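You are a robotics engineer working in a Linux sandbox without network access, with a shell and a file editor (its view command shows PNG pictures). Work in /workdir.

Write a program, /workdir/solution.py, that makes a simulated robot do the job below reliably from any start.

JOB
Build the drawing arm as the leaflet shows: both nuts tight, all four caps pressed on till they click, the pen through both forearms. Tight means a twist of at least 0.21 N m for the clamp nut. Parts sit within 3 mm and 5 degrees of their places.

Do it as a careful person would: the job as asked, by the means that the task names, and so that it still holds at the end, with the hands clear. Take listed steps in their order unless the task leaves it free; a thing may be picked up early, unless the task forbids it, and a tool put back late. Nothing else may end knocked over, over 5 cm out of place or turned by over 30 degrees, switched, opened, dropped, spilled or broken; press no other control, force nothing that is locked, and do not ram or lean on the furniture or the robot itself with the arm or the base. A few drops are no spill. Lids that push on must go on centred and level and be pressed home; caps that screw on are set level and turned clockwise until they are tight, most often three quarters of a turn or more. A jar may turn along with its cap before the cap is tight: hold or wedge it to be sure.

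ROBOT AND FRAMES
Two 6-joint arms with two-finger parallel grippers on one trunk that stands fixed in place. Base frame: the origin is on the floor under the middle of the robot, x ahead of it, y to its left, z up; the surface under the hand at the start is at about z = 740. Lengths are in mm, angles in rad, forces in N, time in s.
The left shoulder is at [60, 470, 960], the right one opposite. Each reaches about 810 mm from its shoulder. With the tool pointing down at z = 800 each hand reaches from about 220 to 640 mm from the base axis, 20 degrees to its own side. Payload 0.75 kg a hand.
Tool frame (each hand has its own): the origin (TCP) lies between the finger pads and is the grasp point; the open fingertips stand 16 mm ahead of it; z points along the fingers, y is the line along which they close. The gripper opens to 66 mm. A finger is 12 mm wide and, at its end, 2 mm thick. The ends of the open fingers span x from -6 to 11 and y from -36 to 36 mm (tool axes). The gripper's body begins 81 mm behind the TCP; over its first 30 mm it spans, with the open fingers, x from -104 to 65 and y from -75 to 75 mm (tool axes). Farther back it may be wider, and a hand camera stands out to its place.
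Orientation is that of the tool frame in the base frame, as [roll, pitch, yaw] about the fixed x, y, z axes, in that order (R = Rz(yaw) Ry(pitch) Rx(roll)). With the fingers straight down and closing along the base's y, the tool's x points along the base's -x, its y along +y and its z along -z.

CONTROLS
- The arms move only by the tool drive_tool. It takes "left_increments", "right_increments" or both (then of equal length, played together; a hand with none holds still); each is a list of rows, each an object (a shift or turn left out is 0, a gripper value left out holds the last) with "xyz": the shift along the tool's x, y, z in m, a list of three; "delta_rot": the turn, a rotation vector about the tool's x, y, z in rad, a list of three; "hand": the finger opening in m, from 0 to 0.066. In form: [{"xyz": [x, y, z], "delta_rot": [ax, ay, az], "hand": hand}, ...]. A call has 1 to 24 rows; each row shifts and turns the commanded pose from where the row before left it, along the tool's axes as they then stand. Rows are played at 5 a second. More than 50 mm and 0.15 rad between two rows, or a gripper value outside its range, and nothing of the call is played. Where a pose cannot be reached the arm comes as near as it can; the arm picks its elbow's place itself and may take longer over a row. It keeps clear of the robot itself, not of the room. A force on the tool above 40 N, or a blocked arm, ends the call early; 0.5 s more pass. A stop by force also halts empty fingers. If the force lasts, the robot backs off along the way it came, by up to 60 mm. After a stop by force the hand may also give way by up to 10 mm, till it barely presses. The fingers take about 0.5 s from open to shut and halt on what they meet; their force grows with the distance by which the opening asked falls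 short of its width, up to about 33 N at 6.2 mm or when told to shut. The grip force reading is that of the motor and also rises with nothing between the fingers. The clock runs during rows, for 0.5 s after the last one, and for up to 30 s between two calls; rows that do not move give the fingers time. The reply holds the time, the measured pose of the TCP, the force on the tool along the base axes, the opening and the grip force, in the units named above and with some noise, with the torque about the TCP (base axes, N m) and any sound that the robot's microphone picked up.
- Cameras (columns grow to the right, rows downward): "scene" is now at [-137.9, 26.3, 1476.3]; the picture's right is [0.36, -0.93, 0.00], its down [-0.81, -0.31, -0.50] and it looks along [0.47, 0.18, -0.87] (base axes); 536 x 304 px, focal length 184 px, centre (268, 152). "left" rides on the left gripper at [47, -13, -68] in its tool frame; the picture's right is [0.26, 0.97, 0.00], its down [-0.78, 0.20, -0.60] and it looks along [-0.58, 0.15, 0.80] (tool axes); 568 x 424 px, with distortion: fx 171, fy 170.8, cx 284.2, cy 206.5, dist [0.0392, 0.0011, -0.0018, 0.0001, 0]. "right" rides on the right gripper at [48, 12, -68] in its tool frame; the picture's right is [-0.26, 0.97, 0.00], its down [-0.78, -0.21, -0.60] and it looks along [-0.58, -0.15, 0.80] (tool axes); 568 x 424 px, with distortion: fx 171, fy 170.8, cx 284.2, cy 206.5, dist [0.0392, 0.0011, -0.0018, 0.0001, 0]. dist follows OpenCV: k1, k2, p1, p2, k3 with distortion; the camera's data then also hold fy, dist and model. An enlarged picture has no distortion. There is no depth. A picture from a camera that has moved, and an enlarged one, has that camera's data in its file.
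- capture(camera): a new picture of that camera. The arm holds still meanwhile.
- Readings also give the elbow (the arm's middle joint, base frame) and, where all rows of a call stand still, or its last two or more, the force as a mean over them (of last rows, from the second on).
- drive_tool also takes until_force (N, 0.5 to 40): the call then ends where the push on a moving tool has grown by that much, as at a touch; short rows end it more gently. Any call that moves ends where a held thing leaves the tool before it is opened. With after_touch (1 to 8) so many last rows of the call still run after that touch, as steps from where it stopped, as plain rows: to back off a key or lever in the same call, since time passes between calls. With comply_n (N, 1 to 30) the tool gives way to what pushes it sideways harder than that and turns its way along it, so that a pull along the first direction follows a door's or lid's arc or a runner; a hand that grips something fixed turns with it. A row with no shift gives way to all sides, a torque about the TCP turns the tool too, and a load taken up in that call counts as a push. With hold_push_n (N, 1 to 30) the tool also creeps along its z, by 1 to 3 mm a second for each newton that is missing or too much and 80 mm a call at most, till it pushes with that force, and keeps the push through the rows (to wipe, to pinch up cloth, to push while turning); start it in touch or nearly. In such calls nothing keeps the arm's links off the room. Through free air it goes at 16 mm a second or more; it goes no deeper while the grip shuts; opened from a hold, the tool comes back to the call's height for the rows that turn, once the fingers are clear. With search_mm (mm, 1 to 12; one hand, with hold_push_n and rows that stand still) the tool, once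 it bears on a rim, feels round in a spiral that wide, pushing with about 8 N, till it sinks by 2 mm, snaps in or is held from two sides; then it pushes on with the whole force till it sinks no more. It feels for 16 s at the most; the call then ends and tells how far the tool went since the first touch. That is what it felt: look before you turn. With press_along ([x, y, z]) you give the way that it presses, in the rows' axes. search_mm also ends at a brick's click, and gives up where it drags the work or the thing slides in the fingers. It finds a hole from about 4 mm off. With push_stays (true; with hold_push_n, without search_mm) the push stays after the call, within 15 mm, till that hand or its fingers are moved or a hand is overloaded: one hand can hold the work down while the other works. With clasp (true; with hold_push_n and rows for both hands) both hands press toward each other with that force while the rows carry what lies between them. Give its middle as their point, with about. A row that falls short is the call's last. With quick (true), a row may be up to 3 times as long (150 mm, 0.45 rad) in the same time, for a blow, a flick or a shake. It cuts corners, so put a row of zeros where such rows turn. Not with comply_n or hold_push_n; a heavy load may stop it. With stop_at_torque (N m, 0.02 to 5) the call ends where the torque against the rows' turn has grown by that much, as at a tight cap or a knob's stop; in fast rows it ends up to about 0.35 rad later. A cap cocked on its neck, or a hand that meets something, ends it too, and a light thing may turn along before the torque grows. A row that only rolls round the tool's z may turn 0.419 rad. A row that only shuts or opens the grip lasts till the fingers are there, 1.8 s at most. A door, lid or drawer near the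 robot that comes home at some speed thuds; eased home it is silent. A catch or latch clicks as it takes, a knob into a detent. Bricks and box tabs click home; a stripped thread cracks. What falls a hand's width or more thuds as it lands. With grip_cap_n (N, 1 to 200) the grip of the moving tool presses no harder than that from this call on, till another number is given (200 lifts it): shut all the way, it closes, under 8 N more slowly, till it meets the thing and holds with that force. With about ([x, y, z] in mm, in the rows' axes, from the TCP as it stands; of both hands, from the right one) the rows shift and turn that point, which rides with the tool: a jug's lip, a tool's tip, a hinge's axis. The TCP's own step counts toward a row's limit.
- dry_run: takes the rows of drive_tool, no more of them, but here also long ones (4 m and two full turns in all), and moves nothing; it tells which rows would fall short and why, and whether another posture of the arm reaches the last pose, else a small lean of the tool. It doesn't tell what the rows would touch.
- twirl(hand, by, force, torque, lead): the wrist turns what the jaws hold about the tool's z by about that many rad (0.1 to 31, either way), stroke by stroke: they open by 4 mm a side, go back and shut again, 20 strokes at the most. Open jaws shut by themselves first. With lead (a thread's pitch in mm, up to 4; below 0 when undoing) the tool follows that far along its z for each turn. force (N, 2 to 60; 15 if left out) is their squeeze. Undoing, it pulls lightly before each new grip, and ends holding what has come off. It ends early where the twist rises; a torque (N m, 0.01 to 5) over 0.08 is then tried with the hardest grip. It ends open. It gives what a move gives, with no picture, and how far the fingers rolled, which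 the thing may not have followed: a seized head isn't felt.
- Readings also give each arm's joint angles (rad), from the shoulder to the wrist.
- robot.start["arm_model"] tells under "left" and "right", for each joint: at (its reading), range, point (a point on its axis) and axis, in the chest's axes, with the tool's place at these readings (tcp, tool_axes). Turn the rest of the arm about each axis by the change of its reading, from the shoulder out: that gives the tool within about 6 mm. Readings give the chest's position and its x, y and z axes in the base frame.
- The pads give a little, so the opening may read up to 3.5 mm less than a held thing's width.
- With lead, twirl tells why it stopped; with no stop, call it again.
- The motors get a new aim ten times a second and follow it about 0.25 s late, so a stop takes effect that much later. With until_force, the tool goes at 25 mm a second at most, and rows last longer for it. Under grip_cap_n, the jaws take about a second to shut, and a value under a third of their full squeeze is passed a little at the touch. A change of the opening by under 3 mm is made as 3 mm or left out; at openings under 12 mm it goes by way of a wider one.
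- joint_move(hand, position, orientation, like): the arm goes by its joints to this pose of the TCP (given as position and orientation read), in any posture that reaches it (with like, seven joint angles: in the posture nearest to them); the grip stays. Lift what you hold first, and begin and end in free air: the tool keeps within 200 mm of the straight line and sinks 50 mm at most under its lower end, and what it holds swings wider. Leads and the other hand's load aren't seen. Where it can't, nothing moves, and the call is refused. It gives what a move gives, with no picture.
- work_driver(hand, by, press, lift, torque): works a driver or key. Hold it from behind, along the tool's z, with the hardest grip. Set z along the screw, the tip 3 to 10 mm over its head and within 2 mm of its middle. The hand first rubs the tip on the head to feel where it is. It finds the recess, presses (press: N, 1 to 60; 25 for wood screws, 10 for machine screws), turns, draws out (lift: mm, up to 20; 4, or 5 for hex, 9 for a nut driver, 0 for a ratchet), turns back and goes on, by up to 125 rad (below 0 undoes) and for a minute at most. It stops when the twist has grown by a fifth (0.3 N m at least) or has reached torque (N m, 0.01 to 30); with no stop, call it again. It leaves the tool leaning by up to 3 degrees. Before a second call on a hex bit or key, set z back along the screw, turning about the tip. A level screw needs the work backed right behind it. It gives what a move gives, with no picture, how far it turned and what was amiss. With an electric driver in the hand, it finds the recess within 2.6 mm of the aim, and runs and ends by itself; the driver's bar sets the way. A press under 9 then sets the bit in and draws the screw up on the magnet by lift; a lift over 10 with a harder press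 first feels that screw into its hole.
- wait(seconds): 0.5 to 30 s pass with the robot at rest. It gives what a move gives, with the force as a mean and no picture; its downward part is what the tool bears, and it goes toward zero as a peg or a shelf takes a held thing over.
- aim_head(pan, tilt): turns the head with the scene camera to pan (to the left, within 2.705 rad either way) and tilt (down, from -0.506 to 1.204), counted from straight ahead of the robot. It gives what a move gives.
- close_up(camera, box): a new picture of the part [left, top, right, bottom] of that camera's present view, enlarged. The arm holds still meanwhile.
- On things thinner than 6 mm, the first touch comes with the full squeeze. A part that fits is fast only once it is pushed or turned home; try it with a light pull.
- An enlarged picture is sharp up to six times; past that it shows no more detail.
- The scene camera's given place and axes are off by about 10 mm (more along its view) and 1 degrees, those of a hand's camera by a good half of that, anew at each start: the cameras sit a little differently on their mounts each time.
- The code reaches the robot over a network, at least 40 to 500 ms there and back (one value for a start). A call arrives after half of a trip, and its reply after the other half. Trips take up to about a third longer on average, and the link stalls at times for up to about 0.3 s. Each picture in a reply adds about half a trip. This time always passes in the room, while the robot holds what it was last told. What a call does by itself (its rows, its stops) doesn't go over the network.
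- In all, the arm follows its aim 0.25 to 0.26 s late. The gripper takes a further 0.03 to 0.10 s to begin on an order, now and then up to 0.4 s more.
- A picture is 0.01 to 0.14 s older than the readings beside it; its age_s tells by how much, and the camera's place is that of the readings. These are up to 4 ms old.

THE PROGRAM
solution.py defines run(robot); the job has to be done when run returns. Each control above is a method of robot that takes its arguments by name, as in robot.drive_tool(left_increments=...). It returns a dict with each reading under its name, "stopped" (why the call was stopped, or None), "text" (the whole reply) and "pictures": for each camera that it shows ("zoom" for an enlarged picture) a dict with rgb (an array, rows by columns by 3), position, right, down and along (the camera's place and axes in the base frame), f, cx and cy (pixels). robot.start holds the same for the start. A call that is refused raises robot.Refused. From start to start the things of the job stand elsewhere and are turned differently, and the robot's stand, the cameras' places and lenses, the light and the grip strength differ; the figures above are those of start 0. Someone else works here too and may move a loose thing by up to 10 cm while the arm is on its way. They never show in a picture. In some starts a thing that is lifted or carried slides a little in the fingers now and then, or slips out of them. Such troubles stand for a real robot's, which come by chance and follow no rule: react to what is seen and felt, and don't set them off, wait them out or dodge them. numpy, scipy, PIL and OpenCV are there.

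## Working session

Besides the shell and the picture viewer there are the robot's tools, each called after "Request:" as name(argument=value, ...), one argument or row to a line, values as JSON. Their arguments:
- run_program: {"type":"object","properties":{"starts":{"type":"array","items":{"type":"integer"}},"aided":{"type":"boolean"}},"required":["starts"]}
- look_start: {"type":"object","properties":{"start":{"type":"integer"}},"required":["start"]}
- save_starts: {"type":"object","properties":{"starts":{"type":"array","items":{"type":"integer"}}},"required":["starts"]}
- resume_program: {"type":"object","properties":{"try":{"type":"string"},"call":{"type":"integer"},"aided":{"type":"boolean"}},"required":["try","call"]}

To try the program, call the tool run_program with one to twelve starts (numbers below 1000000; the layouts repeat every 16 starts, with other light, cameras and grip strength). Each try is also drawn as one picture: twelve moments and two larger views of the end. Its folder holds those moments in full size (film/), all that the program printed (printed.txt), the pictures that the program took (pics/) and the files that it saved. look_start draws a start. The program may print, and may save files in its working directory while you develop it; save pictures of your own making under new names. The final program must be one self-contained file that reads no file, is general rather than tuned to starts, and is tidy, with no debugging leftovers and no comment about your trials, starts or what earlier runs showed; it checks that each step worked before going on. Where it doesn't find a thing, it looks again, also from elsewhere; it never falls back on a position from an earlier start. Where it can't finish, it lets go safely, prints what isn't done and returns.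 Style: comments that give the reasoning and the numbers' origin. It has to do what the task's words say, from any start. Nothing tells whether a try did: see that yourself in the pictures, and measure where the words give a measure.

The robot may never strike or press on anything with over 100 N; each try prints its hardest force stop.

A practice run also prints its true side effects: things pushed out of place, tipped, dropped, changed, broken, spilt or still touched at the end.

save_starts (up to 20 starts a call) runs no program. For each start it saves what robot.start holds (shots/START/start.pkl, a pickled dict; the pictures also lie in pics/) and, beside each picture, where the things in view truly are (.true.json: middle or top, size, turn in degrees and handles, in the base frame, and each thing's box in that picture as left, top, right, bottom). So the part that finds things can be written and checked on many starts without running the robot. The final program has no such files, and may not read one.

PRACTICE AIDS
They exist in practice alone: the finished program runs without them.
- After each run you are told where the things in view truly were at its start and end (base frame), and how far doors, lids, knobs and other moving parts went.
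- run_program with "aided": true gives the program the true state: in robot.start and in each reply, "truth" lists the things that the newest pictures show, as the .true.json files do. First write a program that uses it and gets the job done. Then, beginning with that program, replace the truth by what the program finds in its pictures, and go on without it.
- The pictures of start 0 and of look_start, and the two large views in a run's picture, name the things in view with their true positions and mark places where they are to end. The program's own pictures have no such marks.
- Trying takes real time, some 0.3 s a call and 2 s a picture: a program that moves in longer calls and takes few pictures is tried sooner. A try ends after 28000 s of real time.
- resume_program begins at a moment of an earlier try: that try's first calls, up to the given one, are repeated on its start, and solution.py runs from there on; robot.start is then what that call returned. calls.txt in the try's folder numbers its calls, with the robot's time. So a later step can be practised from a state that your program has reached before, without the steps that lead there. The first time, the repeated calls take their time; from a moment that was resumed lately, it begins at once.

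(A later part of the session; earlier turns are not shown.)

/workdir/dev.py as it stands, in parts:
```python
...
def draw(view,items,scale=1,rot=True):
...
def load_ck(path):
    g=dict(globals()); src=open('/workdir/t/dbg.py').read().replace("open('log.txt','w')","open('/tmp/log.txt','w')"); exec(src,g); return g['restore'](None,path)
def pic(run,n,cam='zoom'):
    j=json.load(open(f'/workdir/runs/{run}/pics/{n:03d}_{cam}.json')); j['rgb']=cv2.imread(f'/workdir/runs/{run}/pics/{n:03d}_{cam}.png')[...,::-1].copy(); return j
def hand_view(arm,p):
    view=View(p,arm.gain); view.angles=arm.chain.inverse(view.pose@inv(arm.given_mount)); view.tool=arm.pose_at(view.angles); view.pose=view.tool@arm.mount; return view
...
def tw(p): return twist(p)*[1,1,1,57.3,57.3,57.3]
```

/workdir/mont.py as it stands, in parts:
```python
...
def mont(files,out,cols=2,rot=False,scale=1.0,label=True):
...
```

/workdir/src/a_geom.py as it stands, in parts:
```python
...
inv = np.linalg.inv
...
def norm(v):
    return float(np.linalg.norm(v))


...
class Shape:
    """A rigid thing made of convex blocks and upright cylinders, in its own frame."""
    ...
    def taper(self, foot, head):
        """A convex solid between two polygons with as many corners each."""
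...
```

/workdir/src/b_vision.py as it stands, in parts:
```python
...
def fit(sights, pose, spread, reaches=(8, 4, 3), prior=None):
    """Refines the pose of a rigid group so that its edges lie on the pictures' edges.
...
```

```bash
cd /workdir && cat src/i_build.py t/dbg.py t/main1.py dev.py build.py mont.py
```

```text
# ----------------------------------------------------------------------------------------------
# Building: the leaflet's steps, and how each part is brought to its seat.
# ----------------------------------------------------------------------------------------------

class Step:
    """One part's place: its pose on the part that carries it (None: the base), and how high over it they first meet."""

    def __init__(self, name, kind, carrier, pose, entry):
        self.name, self.kind, self.carrier, self.pose, self.entry = name, kind, carrier, pose, entry
        self.part, self.done = None, False


def leaflet():
    """The steps in the leaflet's order. Heights follow from the parts' sizes."""
    sides = (('left', 1), ('right', -1))
    servos = [Step(f'{name} servo', SERVO, None, flat(*POCKET * [1, k], 10), 12) for name, k in sides]
    slate = Step('slate', SLATE, None, flat(SLATE_X, 0, 10, np.pi / 2), 4)
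    bar = Step('clamp bar', BAR, None, flat(STUD[0], 0, 46, np.pi / 2), 23)
    nuts = [Step(f'{name} nut', NUT, None, flat(*STUD * [1, k], 54), 15) for name, k in sides]
    left, right = uppers = [Step(f'{name} upper arm', UPPER_ARM, servo, flat(SHAFT_X, 0, 38, k * rad(135)), 22)
                            for (name, k), servo in zip(sides, servos)]
    shaft_caps = [Step(f'{name} shaft cap', SHAFT_CAP, servo, flat(SHAFT_X, 0, 52), 8) for (name, _), servo in zip(sides, servos)]
    layers = [Step('right ring', RING, right, flat(UPPER, 0, 8), 28), Step('footed forearm', FOOTED, left, flat(UPPER, 0, 8), 28),
              Step('left ring', RING, left, flat(UPPER, 0, 18), 18), Step('plain forearm', PLAIN, right, flat(UPPER, 0, 18), 18)]
    elbow_caps = [Step(f'{name} elbow cap', ELBOW_CAP, upper, flat(UPPER, 0, 28), 8) for (name, _), upper in zip(sides, uppers)]
    pen = Step('pen', PEN, layers[3], flat(FORE, 0, -50), 60)
    return servos + [slate, bar] + nuts + uppers + shaft_caps + layers + elbow_caps + [pen]


class Builder(Bench):
    def __init__(self, robot):
        super().__init__(robot)
        self.steps = leaflet()

    def built(self, kind):
        return [step.part for step in self.steps if step.kind is kind and step.part]

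    def seat(self, step):
        """Where a step's part belongs, as things stand."""
        pose = (step.carrier.part.pose if step.carrier else self.world.base) @ step.pose
        yaw = yaw_of(pose)
        if step.kind in (FOOTED, PLAIN):
            # The forearms meet where the circles round the two elbows cross, on the slate's side.
            left, right = (at(upper.pose, [UPPER, 0, 0]) for upper in self.built(UPPER_ARM))
            meeting = (left + right) / 2 + cross(Z, unit(left - right)) * math.sqrt(FORE ** 2 - norm(left - right) ** 2 / 4)
            if step.kind is PLAIN:
                meeting = at(self.built(FOOTED)[0].pose, [FORE, 0, 0])
            yaw = angle_about(Z, X, meeting - pose[:3, 3])
        return flat(*pose[:3, 3], yaw)

    # ------------------------------------------------------------------------------ making room

    def bring_base_near(self):
        """Slides the base to where both hands reach all of it, as far as the mat and the stands allow."""
        world, (x, y) = self.world, self.world.base[:2, 3]
        goal = flat(np.clip(425, x - 120, x), np.clip(-10, y - 85, y + 87), MAT, yaw_of(world.base))
        way = [moved(world.base, gap(world.base, goal) * share) for share in np.linspace(0, 1, 9)]

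        def swept(points, margin):
            return np.any([(np.abs(at(inv(pose), points)[:, :2]) < np.array([117.5, 100]) + margin + 12).all(1) for pose in way], 0)

        for _ in range(12):
            blocking = [part for part in world.loose() if not part.kind.stand and swept(at(part.pose, part.shape.corners), 0).any()]
            if not blocking:
                break
            self.attempt(self.move_aside, blocking[0], swept)
        self.attempt(self.drag_base, goal)

    def move_aside(self, part, swept):
        def plan():
            return plan_stopover(self.arms, self.world, part, [], swept)[1]
        self.put_down(self.fetch(part, plan))

    def drag_base(self, goal):
        """Grips the base across a pocket and slides it slowly."""
        world, choices = self.world, []
        for arm, lean, yaw in itertools.product(self.arms, rad(np.arange(-45, 46, 5)), (0, np.pi)):
            hold = flat(POCKET[0] - 12, arm.sign * POCKET[1], 18, yaw) @ turn(Y * lean) @ DOWN @ frame(-PAD)
            choices.append((stance_cost(arm, world.base @ hold) + stance_cost(arm, goal @ hold), arm, hold))
        cost, arm, hold = min(choices, key=lambda choice: choice[0])
        if cost == np.inf:
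            raise Trouble('the base is out of reach')
        self.travel(arm, shift(z=60) @ world.base @ hold, opening=42, rest=2)
        self.measure_base(arm, 20)
        arm.settle(shift(z=16) @ world.base @ hold, 1.5)
        arm.sink(shift(z=16) @ world.base @ hold, 16, step=4, rest=1)
        arm.grip(0)
        arm.glide(goal @ hold, step=5, rest=2)
        pose = arm.pose @ inv(hold)
        world.move_base(flat(*pose[:2, 3], MAT, yaw_of(pose)))
        arm.grip(42)
        self.lift(arm, 60)
        self.measure_base(arm, 20)

    def measure_base(self, arm, doubt):
        view = arm.look(at(self.world.base, [POCKET[0], 0, 20])[None], 80)
        blockers = [(part.shape, part.pose, 1.0) for part in self.world.parts]
        pose = slide(view, BASE, self.world.base, doubt, blockers)[1]
        pose, share, _ = fit([(view, BASE, np.eye(4), blockers)], pose, (10, 10, 0.7, 0.003, 0.003, 0.1), (16, 12, 8, 4, 3))
        note('base', view, [(BASE, pose)], share, gap(self.world.base, pose))
        if share < 0.5:
            raise Trouble('the base is not where it was')
        self.world.move_base(flat(*pose[:2, 3], MAT, yaw_of(pose)))

    # ------------------------------------------------------------------------------ fetching

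    def fetch(self, part, plan):
        """Looks at a part, plans with what the look showed, and picks it up. Returns the move."""
        move = plan()
        for _ in range(4):
            # Where the far view allows no plan, a close one may.
            arm, tool = (move.arm, move.take.tool) if move else self.vantage(part)
            before = part.pose
            sharp = self.inspect(arm, part, tool)
            move = plan()
            if move and sharp and move.arm is arm and norm(at(before, part.kind.middle) - part.middle) < 25:
                self.pick(part, move)
                return move
        raise Trouble(f'no way was found to take the {part.kind.name}')

    def vantage(self, part):
        """An arm and a pose of its hand to look at a part from."""
        poses = [frame(part.middle + 25 * Z) @ turn(Z * yaw) @ turn(Y * lean) @ DOWN
                 for yaw in np.arange(12) * np.pi / 6 for lean in (-0.8, -0.4, 0, 0.4, 0.7)]
        return min(itertools.product(self.arms, poses), key=lambda choice: min(stance_cost(*choice), 9 + choice[0].strain(choice[1])))

    def plan_for(self, step, part):
        """The next move for a part: straight to its seat, or to a stopover where that is much the easier."""
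        seats = [self.seat(step)]
        move = plan_carry(self.arms, Terrain(self.world, part), part, seats)
        if move is None or move.cost > 2.0:
            cost, first = plan_stopover(self.arms, self.world, part, seats)
            if first and (move is None or cost - first.cost < move.put.cost + move.grasp.cost - 0.5):
                return first._replace(final=False)
        return move

    def choose(self, step):
        """Of the loose parts of a kind, the one on the step's own side of the base."""
        parts = [part for part in self.world.loose() if part.kind is step.kind]
        if not parts:
            raise Trouble(f'no {step.kind.name} is to be seen')
        side = np.sign(at(inv(self.world.base), self.seat(step)[:3, 3])[1])
        return max(parts, key=lambda part: side * part.middle[1])

    def fit_part(self, step):
        part = self.choose(step)
        for _ in range(5):
            move = self.fetch(part, lambda: self.plan_for(step, part))
            say('move', move.arm.side, move.final, round(move.cost, 2), 'lean', np.degrees(np.arcsin(move.put.tool[2, 0])), move.grasp.middle, move.take.opening, move.put.opening)
            if move.final:
                return self.assemble(step, move)
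            self.put_down(move)
        raise Trouble(f'the {part.kind.name} could not be turned the right way')

    # ------------------------------------------------------------------------------ fitting together

    def measure_seat(self, arm, step, views):
        """Fits the base, then the part that carries the seat, each turning about the seat so that it is found best."""
        world, pivot = self.world, frame(self.seat(step)[:3, 3] + step.entry * Z)
        load = [(arm.load[0].shape, views[0].tool @ arm.load[1], 1.0)] if arm.load else []
        held = (arm.load or [])[:1]
        blockers = load + [(part.shape, part.pose, 1.0) for part in world.parts
                           if part not in held and norm(part.middle - pivot[:3, 3]) < 170]
        start = slide(views[0], BASE, world.base, 8, blockers)[1]
        offset = inv(pivot) @ world.base
        pose, share, _ = fit([(view, BASE, offset, blockers) for view in views], start @ inv(offset), (3, 3, 0.7, 0.004, 0.004, 0.05))
        pose = pose @ offset
        note('seat-base', views[0], [(BASE, pose, blockers)], share, gap(world.base, pose))
        if share < 0.5:
            raise Trouble('the base is not where it was')
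        world.move_base(pose)
        if step.carrier:
            part = step.carrier.part
            blockers, offset = load + world.blockers(part.middle, part, *held), inv(pivot) @ part.pose
            start = slide(views[0], part.shape, part.pose, 5, blockers)[1]
            pose, share, _ = fit([(view, part.shape, offset, blockers) for view in views], start @ inv(offset), (2, 2, 0.5, 0.01, 0.01, 0.05))
            note('seat-carrier', views[-1], [(part.shape, pose @ offset, blockers)], share, gap(part.pose, pose @ offset))
            part.pose = pose @ offset

    def aim(self, step, move):
        """Brings the held part near its seat and measures both from there. Returns the tool's pose for seating it."""
        arm = move.arm
        part, seat = arm.load[0], self.seat(step)
        joint = at(seat, [(4 * math.cos(a), 4 * math.sin(a), step.entry - d) for a in np.arange(8) * np.pi / 4 for d in (0, 4, 8)])
        if step.kind in (SERVO, SLATE, BAR):
            joint = at(seat, step.kind.shape.edges[::9, :3] * [1, 1, 0] + step.entry * Z)
        self.travel(arm, self.viewpoint(arm, move.put.tool, step.entry + 10, joint), rest=3)
        points = np.vstack([joint, at(arm.pose @ arm.load[1], part.shape.corners)])
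        near = np.vstack([joint, at(arm.pose @ arm.load[1], [(0, 0, 0), (0, 0, 12)])])
        views = [arm.look(points, 40), arm.look(near if step.kind not in (SERVO, SLATE, BAR) else points, 11)]
        if self.measure_load(arm, views[::-1]) < 0.5:
            raise Trouble(f'the {part.kind.name} is not in the hand as it should be')
        self.measure_seat(arm, step, views)
        return self.tool_for(arm, step, move)

    def tool_for(self, arm, step, move):
        seat = self.seat(step)
        if step.kind.fold > 1:
            tools = [seat @ alike @ inv(arm.load[1]) for alike in step.kind.alike]
            return min(tools, key=lambda tool: norm(gap(tool, move.put.tool)[3:]))
        return seat @ inv(arm.load[1])

    def assemble(self, step, move):
        arm = move.arm
        part = arm.load[0]
        tool = self.aim(step, move)
        for attempt in range(6):
            point = arm.load[1][:3, 3]
            hover = shift(z=step.entry + 2.5) @ tool
            arm.glide(shift(z=8) @ hover, step=8)
            miss = arm.settle(hover, 0.3, point)
            say('hover', miss, gap(hover, arm.pose)[3:] * 57)
            depth = min(step.entry, 7) + 2.5 - miss[2]
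            arm.sink(hover, depth, step=1.5, rest=1)
            sunk = at(tool, point) + step.entry * Z - at(arm.pose, point)
            say('sunk', sunk, self.link.reply[arm.side + '_contact_force'], heard(self.link.reply))
            if sunk[2] > min(step.entry, 7) - 3.2 or step.kind in (NUT, SHAFT_CAP, ELBOW_CAP):
                break
        else:
            raise Trouble(f'the {step.name} does not go in')
        arm.sink(shift(z=-depth) @ hover, step.entry + 2.5 - miss[2] - depth + 3 if step.kind is not NUT else 0.5, step=2.5, rest=2)
        say('home', at(tool, point) - at(arm.pose, point), self.link.reply[arm.side + '_contact_force'], heard(self.link.reply))
        if step.kind in (SHAFT_CAP, ELBOW_CAP):
            for force in (5, 10, 15, 20, 25):
                arm.nudge([arm.winding(5, point) * k / 3 for k in (1, 2, 3)], rest=1)
                say('press', force, at(tool, point) - at(arm.pose, point), self.link.reply[arm.side + '_contact_force'], heard(self.link.reply))
                if 'click' in heard(self.link.reply):
                    break
            arm.nudge([-arm.winding(force, point)], rest=1)
        self.measure_load(arm, [arm.look(at(arm.pose @ arm.load[1], part.shape.corners), 8)], 2)
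        say('seen', gap(tool @ arm.load[1], arm.pose @ arm.load[1])[:3], arm.pose[:3, 3] + arm.pose[:3, :3] @ arm.load[1][:3, 3] - self.seat(step)[:3, 3])
        self.release(arm, move.put.opening)
        part.seated, step.part, step.done = True, part, True
        view = arm.look(at(part.pose, part.shape.corners), 15)
        part.pose = refine([view], part.kind, part.pose, self.world.blockers(part.middle, part), 2, 0.03)
        note('after', view, [(part.shape, part.pose)], part.pose[:3, 3] - self.seat(step)[:3, 3], np.degrees([tilt_of(part.pose), wrap(yaw_of(part.pose) - yaw_of(self.seat(step)), 2 * np.pi / part.kind.fold)]))

    def attempt(self, action, *arguments):
        return action(*arguments)
import pickle, time, sys, os, traceback
np.set_printoptions(suppress=True,linewidth=200,precision=2)
def tw(p): return twist(p)*[1,1,1,57.3,57.3,57.3]
_call=Link.call
CALLS=[0]; NOTES=[0]; LOGF=open('log.txt','w'); VERBOSE=[True]
def _counted(self,name,**a):
    CALLS[0]+=1
    return _call(self,name,**a)
Link.call=_counted
def heard(r):
    t=r.get('text',''); return str(r.get('sound') or '')+' '.join(l for l in t.split('\n') if 'sound' in l.lower() or 'click' in l.lower() or 'thud' in l.lower())
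def fmt(a):
    if isinstance(a,np.ndarray) and a.shape==(6,): a=a*[1,1,1,57.3,57.3,57.3]
    if isinstance(a,(np.ndarray,list)): return '['+' '.join(f'{x:.1f}' for x in np.ravel(a))+']'
    return f'{a:.2f}' if isinstance(a,float) else str(a)
def say(*a,loud=False):
    line=f'{CALLS[0]} '+' '.join(fmt(x) for x in a); LOGF.write(line+'\n'); LOGF.flush()
    if loud: print(line)
def note(tag,view,items,*a):
    NOTES[0]+=1; im=view.rgb[...,::-1].copy()
    for it in items:
        _,px,n,o=edge_samples(view,it[0],it[1],it[2] if len(it)>2 else ())
        for p,oo in zip(px,o): cv2.circle(im,(int(round(p[0])),int(round(p[1]))),0 if len(px)>500 else 1,(255,0,255) if oo else (0,0,255),-1)
    name=f'n{CALLS[0]:04d}_{tag}'; cv2.imwrite(name+'.jpg',cv2.rotate(im,cv2.ROTATE_180)); say(tag,*a)
class Fake:
    def __init__(s,start): s.start=start
def checkpoint(b,name):
    w=b.world
    S=dict(start={k:v for k,v in b.start0.items()},reply={k:v for k,v in b.link.reply.items() if k!='pictures'},calls=CALLS[0],
      arms=[{**{k:getattr(a,k) for k in('foot','mount','zero','lag','aim','gain')},'load':a.load and (w.parts.index(a.load[0]),a.load[1])} for a in b.arms],
      bench={k:getattr(b,k) for k in('lens','eye','gain')},busy=b.busy and b.busy.side,base=w.base,mat=w.mat,
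      parts=[(p.kind.name,p.pose,p.seated) for p in w.parts],stands=[(k.name,p) for s,p in w.stands for k in KINDS if k.stand and k.stand[1] is s],
      steps=[(s.part and w.parts.index(s.part),s.done) for s in b.steps])
    pickle.dump(S,open(f'ck_{CALLS[0]}.pkl','wb')); say('CHECKPOINT',name,'t',round(b.link.reply['clock']),'cpu',round(time.process_time()))
def restore(robot,path):
    S=pickle.load(open(path,'rb')); b=Builder(Fake(S['start'])); b.link.robot=robot; b.start0=S['start']
    b.link.reply={**S['start'],**S['reply'],**(robot.start if robot else {})}; CALLS[0]=S['calls']; K={k.name:k for k in KINDS}
    w=b.world=World(S['base']); w.mat=S['mat']
    for n,p,s in S['parts']: w.parts.append(Part(K[n],p)); w.parts[-1].seated=s
    w.stands=[(K[n].stand[1],p) for n,p in S['stands']]
    for a,d in zip(b.arms,S['arms']):
        for k,v in d.items(): setattr(a,k,v)
        if a.load: a.load=(w.parts[a.load[0]],a.load[1])
        if S['busy']==a.side: b.busy=a
    for k,v in S['bench'].items(): setattr(b,k,v)
    for s,(i,d) in zip(b.steps,S['steps']): s.part,s.done=(None if i is None else w.parts[i]),d
    return b
def resumed(robot):
    import glob
    if robot.start['clock']>0:
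        for f in sorted(glob.glob('/workdir/runs/*/ck_*.pkl'),key=os.path.getmtime)[::-1]:
            r=pickle.load(open(f,'rb'))['reply']
            if abs(r['clock']-robot.start['clock'])<3 and norm(np.array(r['left_position'])-robot.start['left_position'])<3 and norm(np.array(r['right_position'])-robot.start['right_position'])<3:
                print('restored',f,r['clock'],robot.start['clock']); return restore(robot,f)
        raise Exception('no checkpoint')
def run(robot):
    b=resumed(robot)
    if not b:
        b=Builder(robot); b.start0=dict(robot.start); b.set_up(); checkpoint(b,'set up')
    try:
        if not any(s.done for s in b.steps) and norm(b.world.base[:2,3]-b.world.mat[:2,3])<5:
            b.bring_base_near(); checkpoint(b,'dragged')
        for s in b.steps:
            if not s.done:
                say('STEP',s.name); b.fit_part(s); checkpoint(b,s.name)
                if s.name==STOP: break
    except Exception: traceback.print_exc(limit=-4,file=sys.stdout)
STOP='left nut'
import pickle, sys, glob
for f in sorted(glob.glob('/workdir/src/*.py')): exec(compile(open(f).read(),f,'exec'))
from mont import mont
def draw(view,items,scale=1,rot=True):
    im=cv2.resize(view.rgb[...,::-1].copy(),None,fx=scale,fy=scale,interpolation=cv2.INTER_CUBIC)
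    for it in items:
        sh,pose=it[:2]; bl=it[2] if len(it)>2 else ()
        _,px,n,o=edge_samples(view,sh,pose,bl)
        for p,oo in zip(px,o):
            q=tuple(int(round(v)) for v in (p+.5)*scale-.5)
            cv2.circle(im,q,0 if scale<2 else 1,(255,0,255) if oo else (0,0,255),-1)
    return cv2.rotate(im,cv2.ROTATE_180) if rot else im
def refine_dims(make,dims,views,poses,free,reaches=(6,4,3,2),spread=(30,30,30,.1,.1,.1),blockers=None):
    """alternate pose fit and dimension fit (numeric)"""
    dims=dict(dims)
    for reach in reaches:
        sh=make(**dims)
        poses=[fit([(v,sh,np.eye(4),())],p,spread,(reach,reach))[0] for v,p in zip(views,poses)]
        H=np.zeros((len(free)+6*len(views),)*2); g=np.zeros(len(H))
        for k,(v,p) in enumerate(zip(views,poses)):
            pt,px,n,o=edge_samples(v,sh,p)
            pl,st=edge_candidates(v,px,n,reach)
            w=st*np.exp(-.5*(pl/max(reach/3,.7))**2); w/=w.sum(1,keepdims=True)+.15
            J=np.zeros((len(pt),len(H)))
            for j,name in enumerate(free):
                d=dict(dims); d[name]+=0.02
                pt2,px2,_,_=edge_samples(v,make(**d),p)
                from scipy.spatial import cKDTree
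                dist,idx=cKDTree(pt2).query(pt)
                J[:,j]=np.where(dist<0.1,((px2[idx]-px)*n).sum(1)/0.02,0)
            for j in range(6):
                e=np.zeros(6); e[j]=1e-3 if j<3 else 1e-5
                J[:,len(free)+6*k+j]=((v.project(at(p@untwist(e),pt))-px)*n).sum(1)/e[j]
            H+=J.T@(J*w.sum(1,keepdims=True)); g+=J.T@(w*pl).sum(1)
        H+=np.diag([1.]*len(free)+list(1/np.square(spread))*len(views))
        x=np.linalg.solve(H,g)
        for j,name in enumerate(free): dims[name]+=x[j]
        poses=[p@untwist(x[len(free)+6*k:][:6]) for k,p in enumerate(poses)]
    sd=np.sqrt(np.diag(np.linalg.inv(H)))
    print(' '.join(f'{n}={dims[n]:.2f}({sd[j]*.5:.2f})' for j,n in enumerate(free)))
    return dims,poses
def coarse(v,sh,p,reach=60):
    best=None
    for sc in (0.94,0.97,1,1.03,1.06):
        c=at(p,sh.corners.mean(0)); q=frame((c-v.pose[:3,3])*(sc-1))@p
        _,px,n,o=edge_samples(v,sh,q)
        d,s=slide(v,(px,n),reach)
        z=at(inv(v.pose),at(q,sh.corners.mean(0)))[2]
        q=frame(v.pose[:3,:3]@np.r_[d*z/v.f,0])@q
        q,share=fit([(v,sh,np.eye(4),())],q,(20,20,20,.04,.04,.04))
        if best is None or share>best[0]: best=(share,q)
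    return best[1]
def defaults(make):
    import inspect
    return {k:v.default for k,v in inspect.signature(make).parameters.items()}
BOARD={**{k:(465,50) for k in(0,6,9,11)},1:(465,0),2:(465,0),3:(515,-100),4:(515,-50),5:(465,-50),14:(465,-50),7:(515,0),10:(515,0),8:(465,-100),12:(415,-100),13:(565,-150),15:(565,-50)}
import json, os
def note(*a): pass
def say(*a,**k): print(*a)
def load_ck(path):
    g=dict(globals()); src=open('/workdir/t/dbg.py').read().replace("open('log.txt','w')","open('/tmp/log.txt','w')"); exec(src,g); return g['restore'](None,path)
def pic(run,n,cam='zoom'):
    j=json.load(open(f'/workdir/runs/{run}/pics/{n:03d}_{cam}.json')); j['rgb']=cv2.imread(f'/workdir/runs/{run}/pics/{n:03d}_{cam}.png')[...,::-1].copy(); return j
def hand_view(arm,p):
    view=View(p,arm.gain); view.angles=arm.chain.inverse(view.pose@inv(arm.given_mount)); view.tool=arm.pose_at(view.angles); view.pose=view.tool@arm.mount; return view
np.set_printoptions(suppress=True,linewidth=200,precision=2)
def tw(p): return twist(p)*[1,1,1,57.3,57.3,57.3]
import sys,glob
# build.py [extra files]: src/*.py (+ a test main) -> solution.py
parts=sorted(glob.glob('src/*.py'))+sys.argv[1:]
open('solution.py','w').write('\n\n'.join(open(p).read().strip('\n')+'\n' for p in parts))
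import sys, cv2, numpy as np
def mont(files,out,cols=2,rot=False,scale=1.0,label=True):
    ims=[cv2.imread(f) if isinstance(f,str) else f for f in files]
    if rot: ims=[cv2.rotate(i,cv2.ROTATE_180) for i in ims]
    if scale!=1: ims=[cv2.resize(i,None,fx=scale,fy=scale,interpolation=cv2.INTER_CUBIC if scale>1 else cv2.INTER_AREA) for i in ims]
    h=max(i.shape[0] for i in ims); w=max(i.shape[1] for i in ims)
    rows=(len(ims)+cols-1)//cols
    M=np.zeros((rows*h,cols*w,3),np.uint8)
    for k,i in enumerate(ims):
        y,x=(k//cols)*h,(k%cols)*w
        M[y:y+i.shape[0],x:x+i.shape[1]]=i
        if label and isinstance(files[k],str):
            cv2.putText(M,files[k].split('/')[-1][:-4],(x+3,y+12),0,0.45,(0,255,255),1)
    cv2.imwrite(out,M)
if __name__=='__main__':
    import argparse
    a=argparse.ArgumentParser(); a.add_argument('out'); a.add_argument('files',nargs='+'); a.add_argument('-c',type=int,default=2); a.add_argument('-r',action='store_true'); a.add_argument('-s',type=float,default=1)
    a=a.parse_args(); mont(a.files,a.out,a.c,a.r,a.s)
```

```bash
cd /workdir && ls runs/014_start12 runs/014_start12/pics | head -120 | tr '\n' ' '; cat runs/014_start12/log.txt | tail -60; cat runs/014_start12/calls.txt | sed -n '120,175p' | cut -c1-200
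```

```text
runs/014_start12: calls.txt ck_133.pkl ck_64.pkl film film.png log.txt n0067_inspect.jpg n0077_load.jpg n0086_inspect.jpg n0095_load.jpg n0106_inspect.jpg n0114_load.jpg n0125_base.jpg n0133_base.jpg n0137_inspect.jpg n0146_load.jpg n0146_seat-base.jpg pics printed.txt solution.py  runs/014_start12/pics: 000_left.json 000_left.png 000_right.json 000_right.png 000_scene.json 000_scene.png 005_scene.json 005_scene.png 006_zoom.json 006_zoom.png 010_zoom.json 010_zoom.png 013_zoom.json 013_zoom.png 015_zoom.json 015_zoom.png 018_zoom.json 018_zoom.png 022_zoom.json 022_zoom.png 025_zoom.json 025_zoom.png 029_zoom.json 029_zoom.png 032_zoom.json 032_zoom.png 034_zoom.json 034_zoom.png 037_zoom.json 037_zoom.png 042_zoom.json 042_zoom.png 044_zoom.json 044_zoom.png 047_zoom.json 047_zoom.png 050_zoom.json 050_zoom.png 053_zoom.json 053_zoom.png 059_zoom.json 059_zoom.png 062_zoom.json 062_zoom.png 064_zoom.json 064_zoom.png 067_zoom.json 067_zoom.png 069_zoom.json 069_zoom.png 072_zoom.json 072_zoom.png 073_zoom.json 073_zoom.png 074_zoom.json 074_zoom.png 075_zoom.json 075_zoom.png 076_zoom.json 076_zoom.png 077_zoom.json 077_zoom.png 078_zoom.json 078_zoom.png 079_zoom.json 079_zoom.png 080_zoom.json 080_zoom.png 081_zoom.json 081_zoom.png 082_zoom.json 082_zoom.png 084_zoom.json 084_zoom.png 088_zoom.json 088_zoom.png 100_zoom.json 100_zoom.png 111_zoom.json 111_zoom.png 122_zoom.json 122_zoom.png 135_zoom.json 135_zoom.png 144_zoom.json 144_zoom.png 157_zoom.json 157_zoom.png 166_zoom.json 166_zoom.png 171_zoom.json 171_zoom.png 180_zoom.json 180_zoom.png 181_zoom.json 181_zoom.png 64 CHECKPOINT set up t 132 cpu 24
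67 inspect shaft cap 0.97 [-1.5 -0.2 0.2 0.0 0.1 3.6]
75 grip 16.80 miss [0.4 -1.2 1.2 -0.4 -0.3 0.0] [0.3 0.0 -0.5 0.0 -0.0 0.0]
77 load shaft cap 0.99 [1.5 0.7 -1.3 -0.3 -0.6 -0.1]
86 inspect nut 0.97 [-3.5 0.1 0.4 0.3 0.5 2.1]
93 grip 26.50 miss [-0.4 2.1 -0.4 0.3 0.2 -0.1] [0.8 -0.4 -0.2 -0.0 -0.2 -0.0]
95 load nut 0.95 [1.7 0.9 -0.6 0.0 -1.9 0.1]
106 inspect servo 0.85 [-0.8 0.8 0.1 -0.0 0.4 -0.2]
112 grip 18.90 miss [0.9 -0.9 0.6 0.2 -0.2 -0.4] [-0.2 0.4 -0.7 -0.1 -0.1 0.0]
114 load servo 0.84 [0.3 0.5 -0.6 0.5 -0.2 0.1]
125 base 0.95 [-0.5 -0.6 0.5 -0.1 -0.2 0.0]
133 base 0.96 [-0.8 -0.8 0.6 -0.1 -0.2 0.7]
133 CHECKPOINT dragged t 347 cpu 48
133 STEP left servo
137 inspect servo 0.83 [0.3 1.0 -0.4 0.2 0.4 0.0]
141 grip 18.90 miss [0.8 -0.9 1.1 -0.1 -0.3 0.2] [0.5 -0.1 -0.2 -0.1 -0.1 -0.0]
142 move left True 0.71 lean 25.00 [0.0 0.0 27.0] 36 36
146 load servo 0.63 [-0.5 0.4 1.3 0.9 -1.2 -0.4]
146 seat-base 0.96 [0.1 1.2 0.6 0.0 -0.1 -0.0]
154 hover [0.2 0.4 1.1] [0.1 0.1 -0.2]
155 sunk [-1.2 1.2 -0.9] [-6.0 5.8 8.0] 
163 hover [-0.9 -0.3 -0.3] [-0.1 0.1 0.1]
164 sunk [-2.5 0.9 -0.8] [-1.8 0.2 7.2] 
172 hover [0.1 -0.2 1.9] [-0.0 -0.0 0.0]
173 sunk [-1.6 1.3 -0.7] [-2.2 1.8 8.5] 
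180 hover [0.1 -0.0 0.2] [-0.0 0.0 0.0]
181 sunk [-1.9 0.8 -0.8] [-0.2 -2.3 7.0] 
187 hover [-0.4 -0.1 0.4] [-0.0 -0.0 0.3]
188 sunk [-2.8 1.0 -0.7] [1.9 -4.4 8.9] 
190 hover [0.0 0.1 -0.5] [-0.0 -0.2 -0.1]
191 sunk [-2.2 1.0 -0.7] [-2.4 1.9 7.7] 
120 311.4 s drive_tool
121 313.6 s drive_tool
122 319.3 s drive_tool
123 324.9 s drive_tool
124 328.4 s drive_tool
125 328.7 s close_up
126 331.1 s drive_tool
127 333.3 s drive_tool
128 335.3 s drive_tool
129 336.9 s drive_tool
130 341.6 s drive_tool
131 343.2 s drive_tool
132 346.8 s drive_tool
133 347.0 s close_up
134 353.3 s drive_tool
135 357.9 s drive_tool
136 362.9 s drive_tool
137 363.1 s close_up
138 366.2 s drive_tool
139 368.3 s drive_tool
140 370.5 s drive_tool
141 372.1 s drive_tool
142 373.6 s drive_tool
143 379.3 s drive_tool
144 380.3 s drive_tool
145 380.5 s close_up
146 380.9 s close_up
147 383.3 s drive_tool
148 385.4 s drive_tool
149 387.6 s drive_tool
150 389.8 s drive_tool
151 391.9 s drive_tool
152 394.1 s drive_tool
153 396.3 s drive_tool
154 398.4 s drive_tool
155 400.7 s drive_tool
156 402.0 s drive_tool
157 404.2 s drive_tool
158 406.4 s drive_tool
159 408.6 s drive_tool
160 410.7 s drive_tool
161 412.9 s drive_tool
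162 415.1 s drive_tool
163 417.2 s drive_tool
164 419.6 s drive_tool
165 421.0 s drive_tool
166 423.2 s drive_tool
167 425.3 s drive_tool
168 427.5 s drive_tool
169 429.7 s drive_tool
170 431.8 s drive_tool
171 434.0 s drive_tool
172 436.2 s drive_tool
173 438.4 s drive_tool
174 439.7 s drive_tool
175 441.9 s drive_tool
```

```bash
cd /workdir && python3 mont.py v/m.png runs/014_start12/n0146_load.jpg runs/014_start12/n0146_seat-base.jpg runs/014_start12/n0077_load.jpg runs/014_start12/n0095_load.jpg -c 2 -s 1.3
```

```text
(no output)
```

View /workdir/v/m.png

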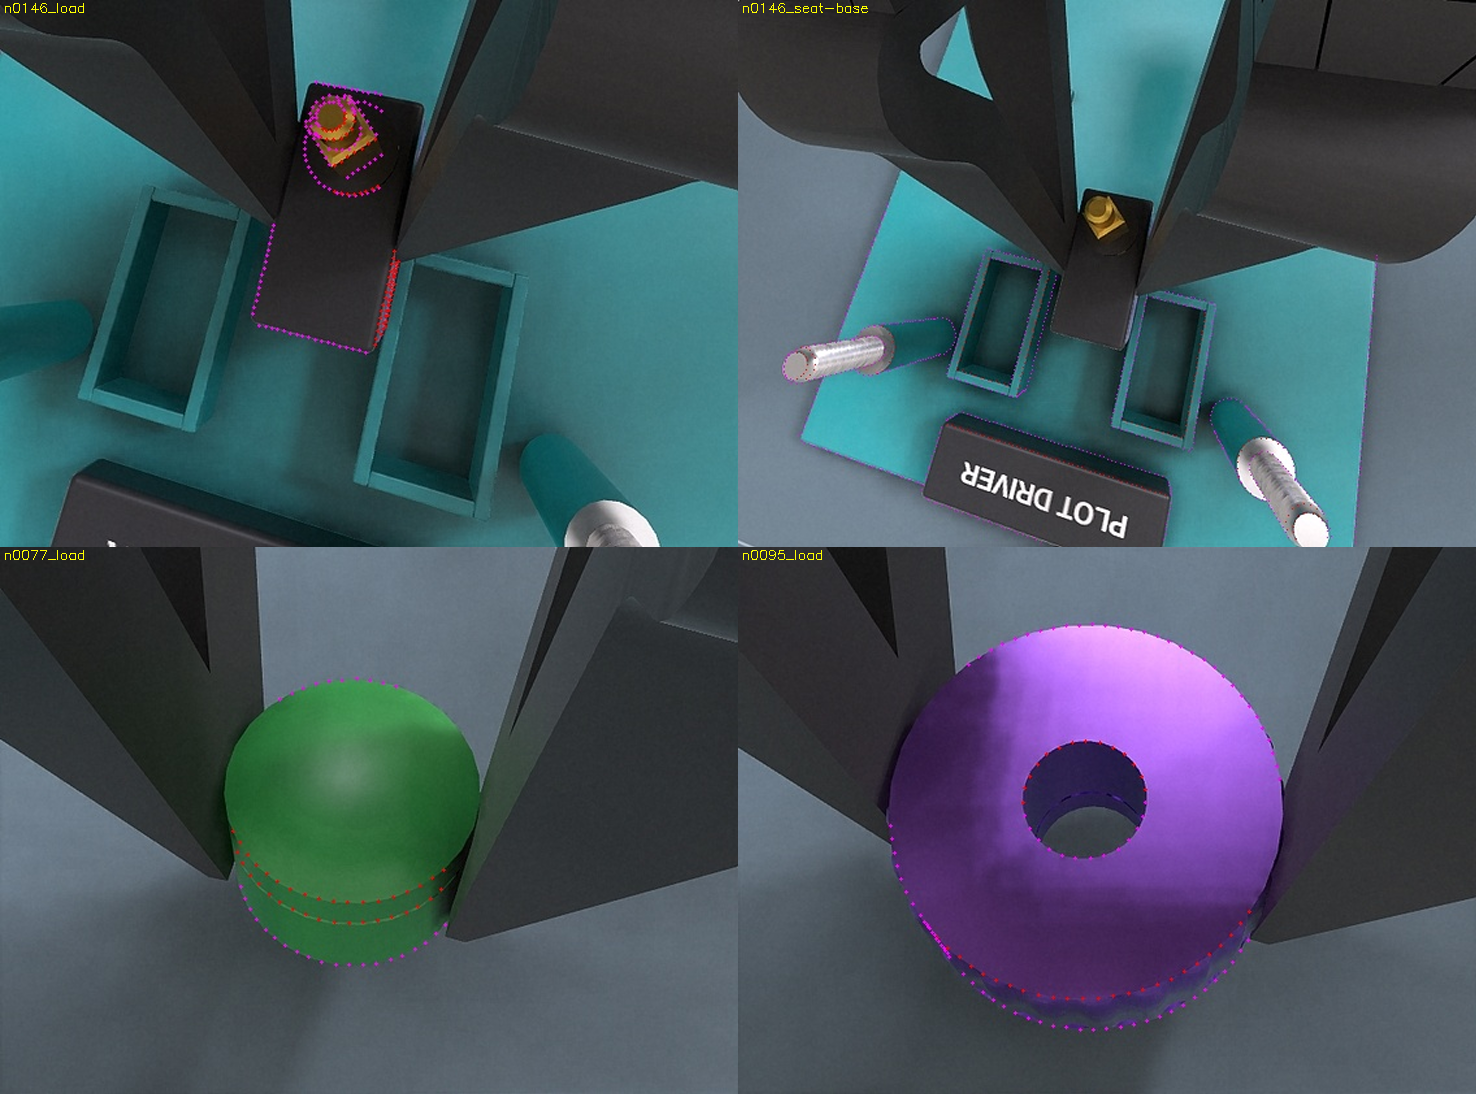

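```bash
cd /workdir && cat > an15.py <<'E'
from dev import *
b=load_ck('runs/014_start12/ck_133.pkl')
ims=[]
for n,op in ((88,16.8),(111,26.5),(135,18.9),(180,18.9),(181,18.9),(171,66),(84,66)):
    p=pic('014_start12',n)
    for arm in b.arms:
        v=hand_view(arm,p)
        if abs(np.linalg.norm(p['position'][1]))<0: continue
        # which arm: mount consistent => tool pose reachable & right handedness
        print(n,arm.side,np.degrees(v.angles).round(0))
E
python3 an15.py; cat runs/014_start12/pics/088_zoom.json
```

```text
88 left [  60.   41.   80.   -2.   62. -141.]
88 right [  64.   54.   54.    1.   69. -124.]
111 left [ 42.  54.  54.   1.  64. 161.]
111 right [ 53.  76.  11.  -8.  95. -97.]
135 left [51. 45. 67. -3. 65. 13.]
135 right [57. 73. 11. -5. 94. 66.]
180 left [  58.   58.   48.  -25.   65. -113.]
180 right [  56.   49.   64.  -25.   52. -140.]
181 left [  58.   58.   48.  -25.   65. -113.]
181 right [  56.   49.   64.  -25.   52. -140.]
171 left [ 51.  24. 110. -19.  68. -29.]
171 right [ 69.  75.  11.   9.  68. 128.]
84 left [ 125.   37.   11. -100.  120. -146.]
84 right [ 124.   37.   11. -108.  128. -148.]
{"position": [358.1, 35.5, 864.9], "right": [-0.1304, -0.9903, -0.0496], "down": [-0.7992, 0.0754, 0.5964], "along": [-0.5868, 0.1175, -0.8012], "f": 1026.7, "cx": 267.3, "cy": 507.5, "age_s": 0.103}
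```

```bash
cd /workdir && cat > an15.py <<'E'
from dev import *
b=load_ck('runs/014_start12/ck_133.pkl')
ims=[]
for n,op in ((88,16.8),(111,26.5),(135,18.9),(180,18.9),(181,18.9)):
    p=pic('014_start12',n); res=[]
    for arm in b.arms:
        v=hand_view(arm,p)
        sh=Shape(1)
        for side in (1,-1):
            def section(z,x0,x1,t):
                i,o=side*(op/2+0.2),side*(op/2+0.2+t); return [(x0,i,z),(x1,i,z),(x1,o,z),(x0,o,z)]
            sh.taper(section(16,-1.6,8.2,2.5),section(-35,-11.3,21.2,13.7))
        q,share,H=fit([(v,sh,np.eye(4),())],v.tool,(2,2,2,.01,.01,.01),(16,12,8,4,3))
        res.append((share,arm.side,tw(inv(v.tool)@q),v,sh,q))
    r=max(res,key=lambda r:r[0]); print(n,r[:3],'other',min(x[0] for x in res))
    ims.append(draw(r[3],[(r[4],r[3].tool)],1.3))
for a in b.arms: print(a.side,tw(inv(a.given_mount)@a.mount),np.degrees(a.zero),tw(a.foot))
mont(ims[:4],'v/m.png',2)
E
python3 an15.py
```

```text
88 (0.008547008547008548, 'right', array([-0.66,  0.  , -0.31, -0.  , -0.01,  0.  ])) other 0.0
111 (0.22666666666666666, 'right', array([-0.57, -1.27,  0.46, -0.15,  0.61, -0.18])) other 0.0728476821192053
135 (0.06622516556291391, 'left', array([-0.39,  2.05, -0.44,  0.04, -0.02,  0.02])) other 0.05063291139240506
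180 (0.5, 'left', array([ 1.8 , -0.11, -1.12, -1.72, -1.95,  0.29])) other 0.3730684326710817
181 (0.6013071895424836, 'left', array([ 1.72,  0.02, -1.33, -2.01, -2.25,  0.4 ])) other 0.3829787234042553
left [ 1.01  2.57 -6.85 -0.36  0.06  0.12] [-0.27  0.26 -0.27  1.56 -1.41 -0.6 ] [-1.01 -2.17  2.81 -0.18  0.06  0.01]
right [ 1.44  1.68 -9.59  0.08  0.28  0.03] [ 0.05  0.5   0.45 -0.83 -0.93 -1.21] [10.84 -2.72  0.05 -0.12 -0.66  0.  ]
```

View /workdir/v/m.png

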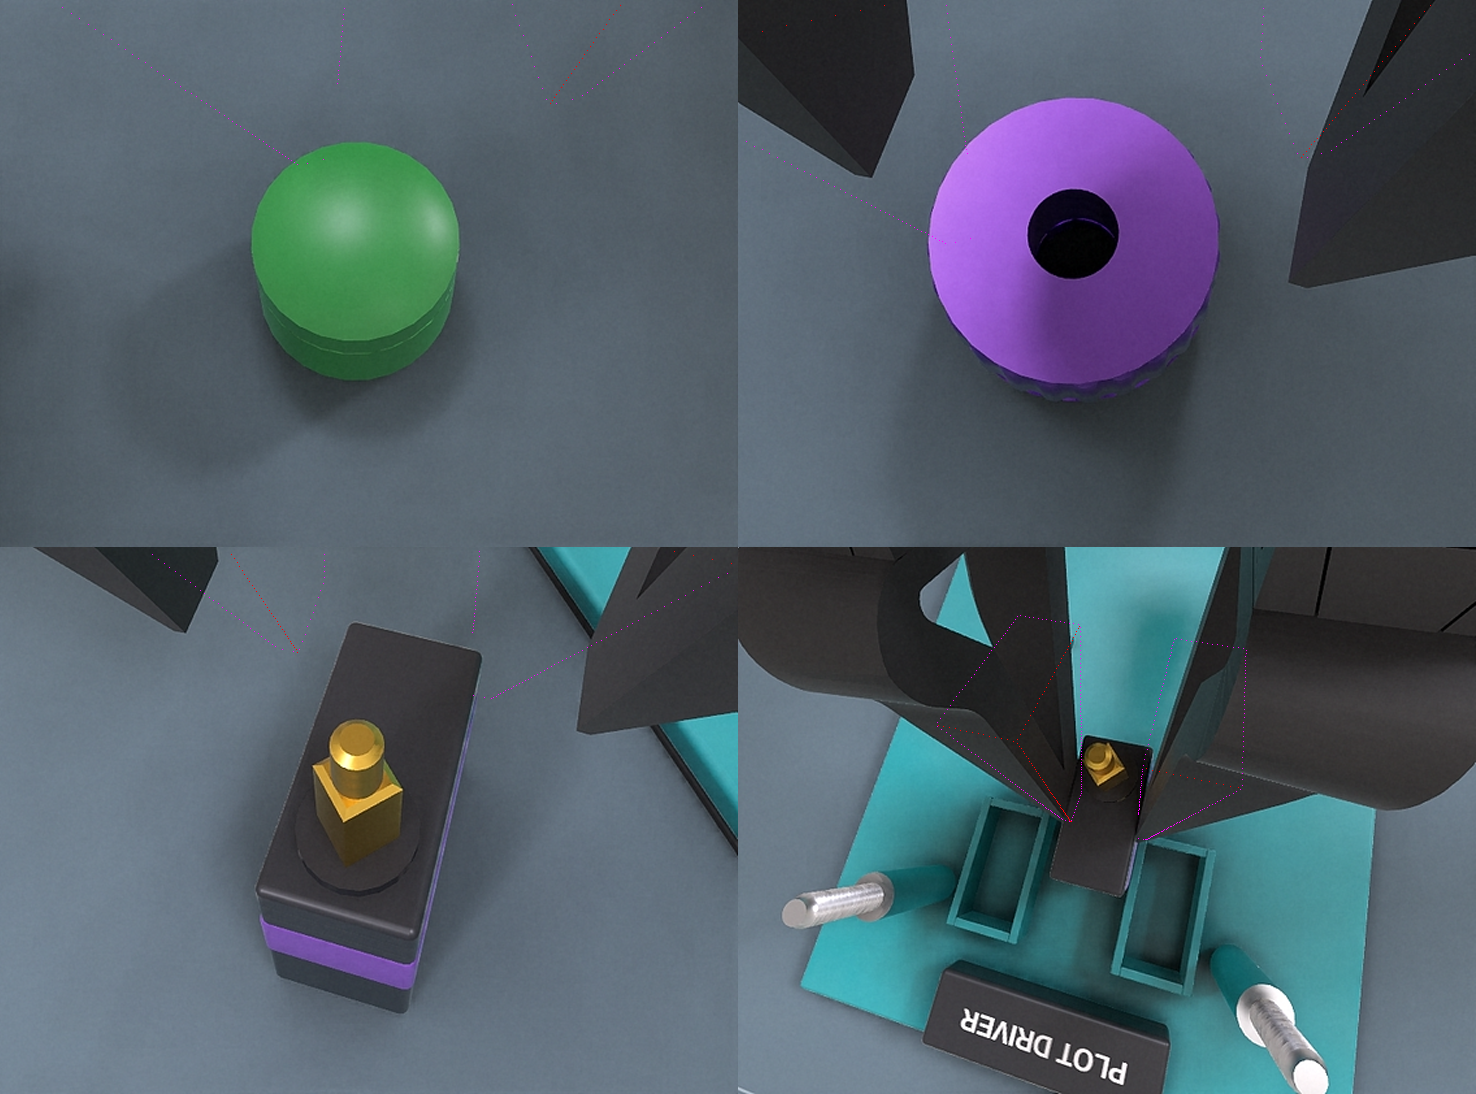

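```bash
cd /workdir && sed -i 's/((88,16.8),(111,26.5),(135,18.9),(180,18.9),(181,18.9))/((100,16.8),(122,26.5),(144,18.9),(181,18.9),(180,18.9))/; s/(2,2,2,.01,.01,.01),(16/(2,2,2,.001,.001,.001),(16/; s/r\[3\].tool)\],1.3/r[5])],2/' an15.py && python3 an15.py && python3 mont.py v/m2.png v/m.png -c 1 -s 0.7
```

```text
100 (0.24413145539906103, 'right', array([-0.2 ,  0.29,  0.53, -0.02, -0.  ,  0.  ])) other 0.17989417989417988
122 (0.3742690058479532, 'left', array([ 0.96,  0.65, -0.23,  0.01, -0.02,  0.  ])) other 0.1404494382022472
144 (0.2857142857142857, 'left', array([ 3.15, -0.56, -4.05,  0.01, -0.01,  0.  ])) other 0.2509090909090909
181 (0.3146417445482866, 'left', array([ 2.68, -0.54, -2.27,  0.01, -0.02, -0.  ])) other 0.30124223602484473
180 (0.36807095343680707, 'right', array([-3.56,  2.93, -0.28, -0.01,  0.01, -0.  ])) other 0.3511627906976744
left [ 1.01  2.57 -6.85 -0.36  0.06  0.12] [-0.27  0.26 -0.27  1.56 -1.41 -0.6 ] [-1.01 -2.17  2.81 -0.18  0.06  0.01]
right [ 1.44  1.68 -9.59  0.08  0.28  0.03] [ 0.05  0.5   0.45 -0.83 -0.93 -1.21] [10.84 -2.72  0.05 -0.12 -0.66  0.  ]
```

```bash
cd /workdir && cat > an15.py <<'E'
from dev import *
b=load_ck('runs/014_start12/ck_133.pkl')
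ims=[]
for n,op in ((100,16.8),(122,26.5),(144,18.9),(111,66)):
    p=pic('014_start12',n); res=[]
    arm=b.arms[0]
    v=hand_view(arm,p)
    sh=Shape(1)
    for side in (1,-1):
        def section(z,x0,x1,t):
            i,o=side*(op/2+0.2),side*(op/2+0.2+t); return [(x0,i,z),(x1,i,z),(x1,o,z),(x0,o,z)]
        sh.taper(section(16,-1.6,8.2,2.5),section(-35,-11.3,21.2,13.7))
    v.rgb=(255*(v.rgb/255.)**0.6).astype(np.uint8)
    ims.append(draw(v,[(sh,v.tool)],2))
mont(ims[:4],'v/m.png',2,scale=0.8)
E
python3 an15.py; grep -n "drive_tool" runs/014_start12/calls.txt | head -2; ls runs/014_start12/film
```

```text
6:6 12.7 s drive_tool
7:7 16.0 s drive_tool
00_0s.png
01_20s.png
02_40s.png
03_66s.png
04_94s.png
05_122s.png
06_161s.png
07_207s.png
08_264s.png
09_337s.png
10_401s.png
11_476s.png
```

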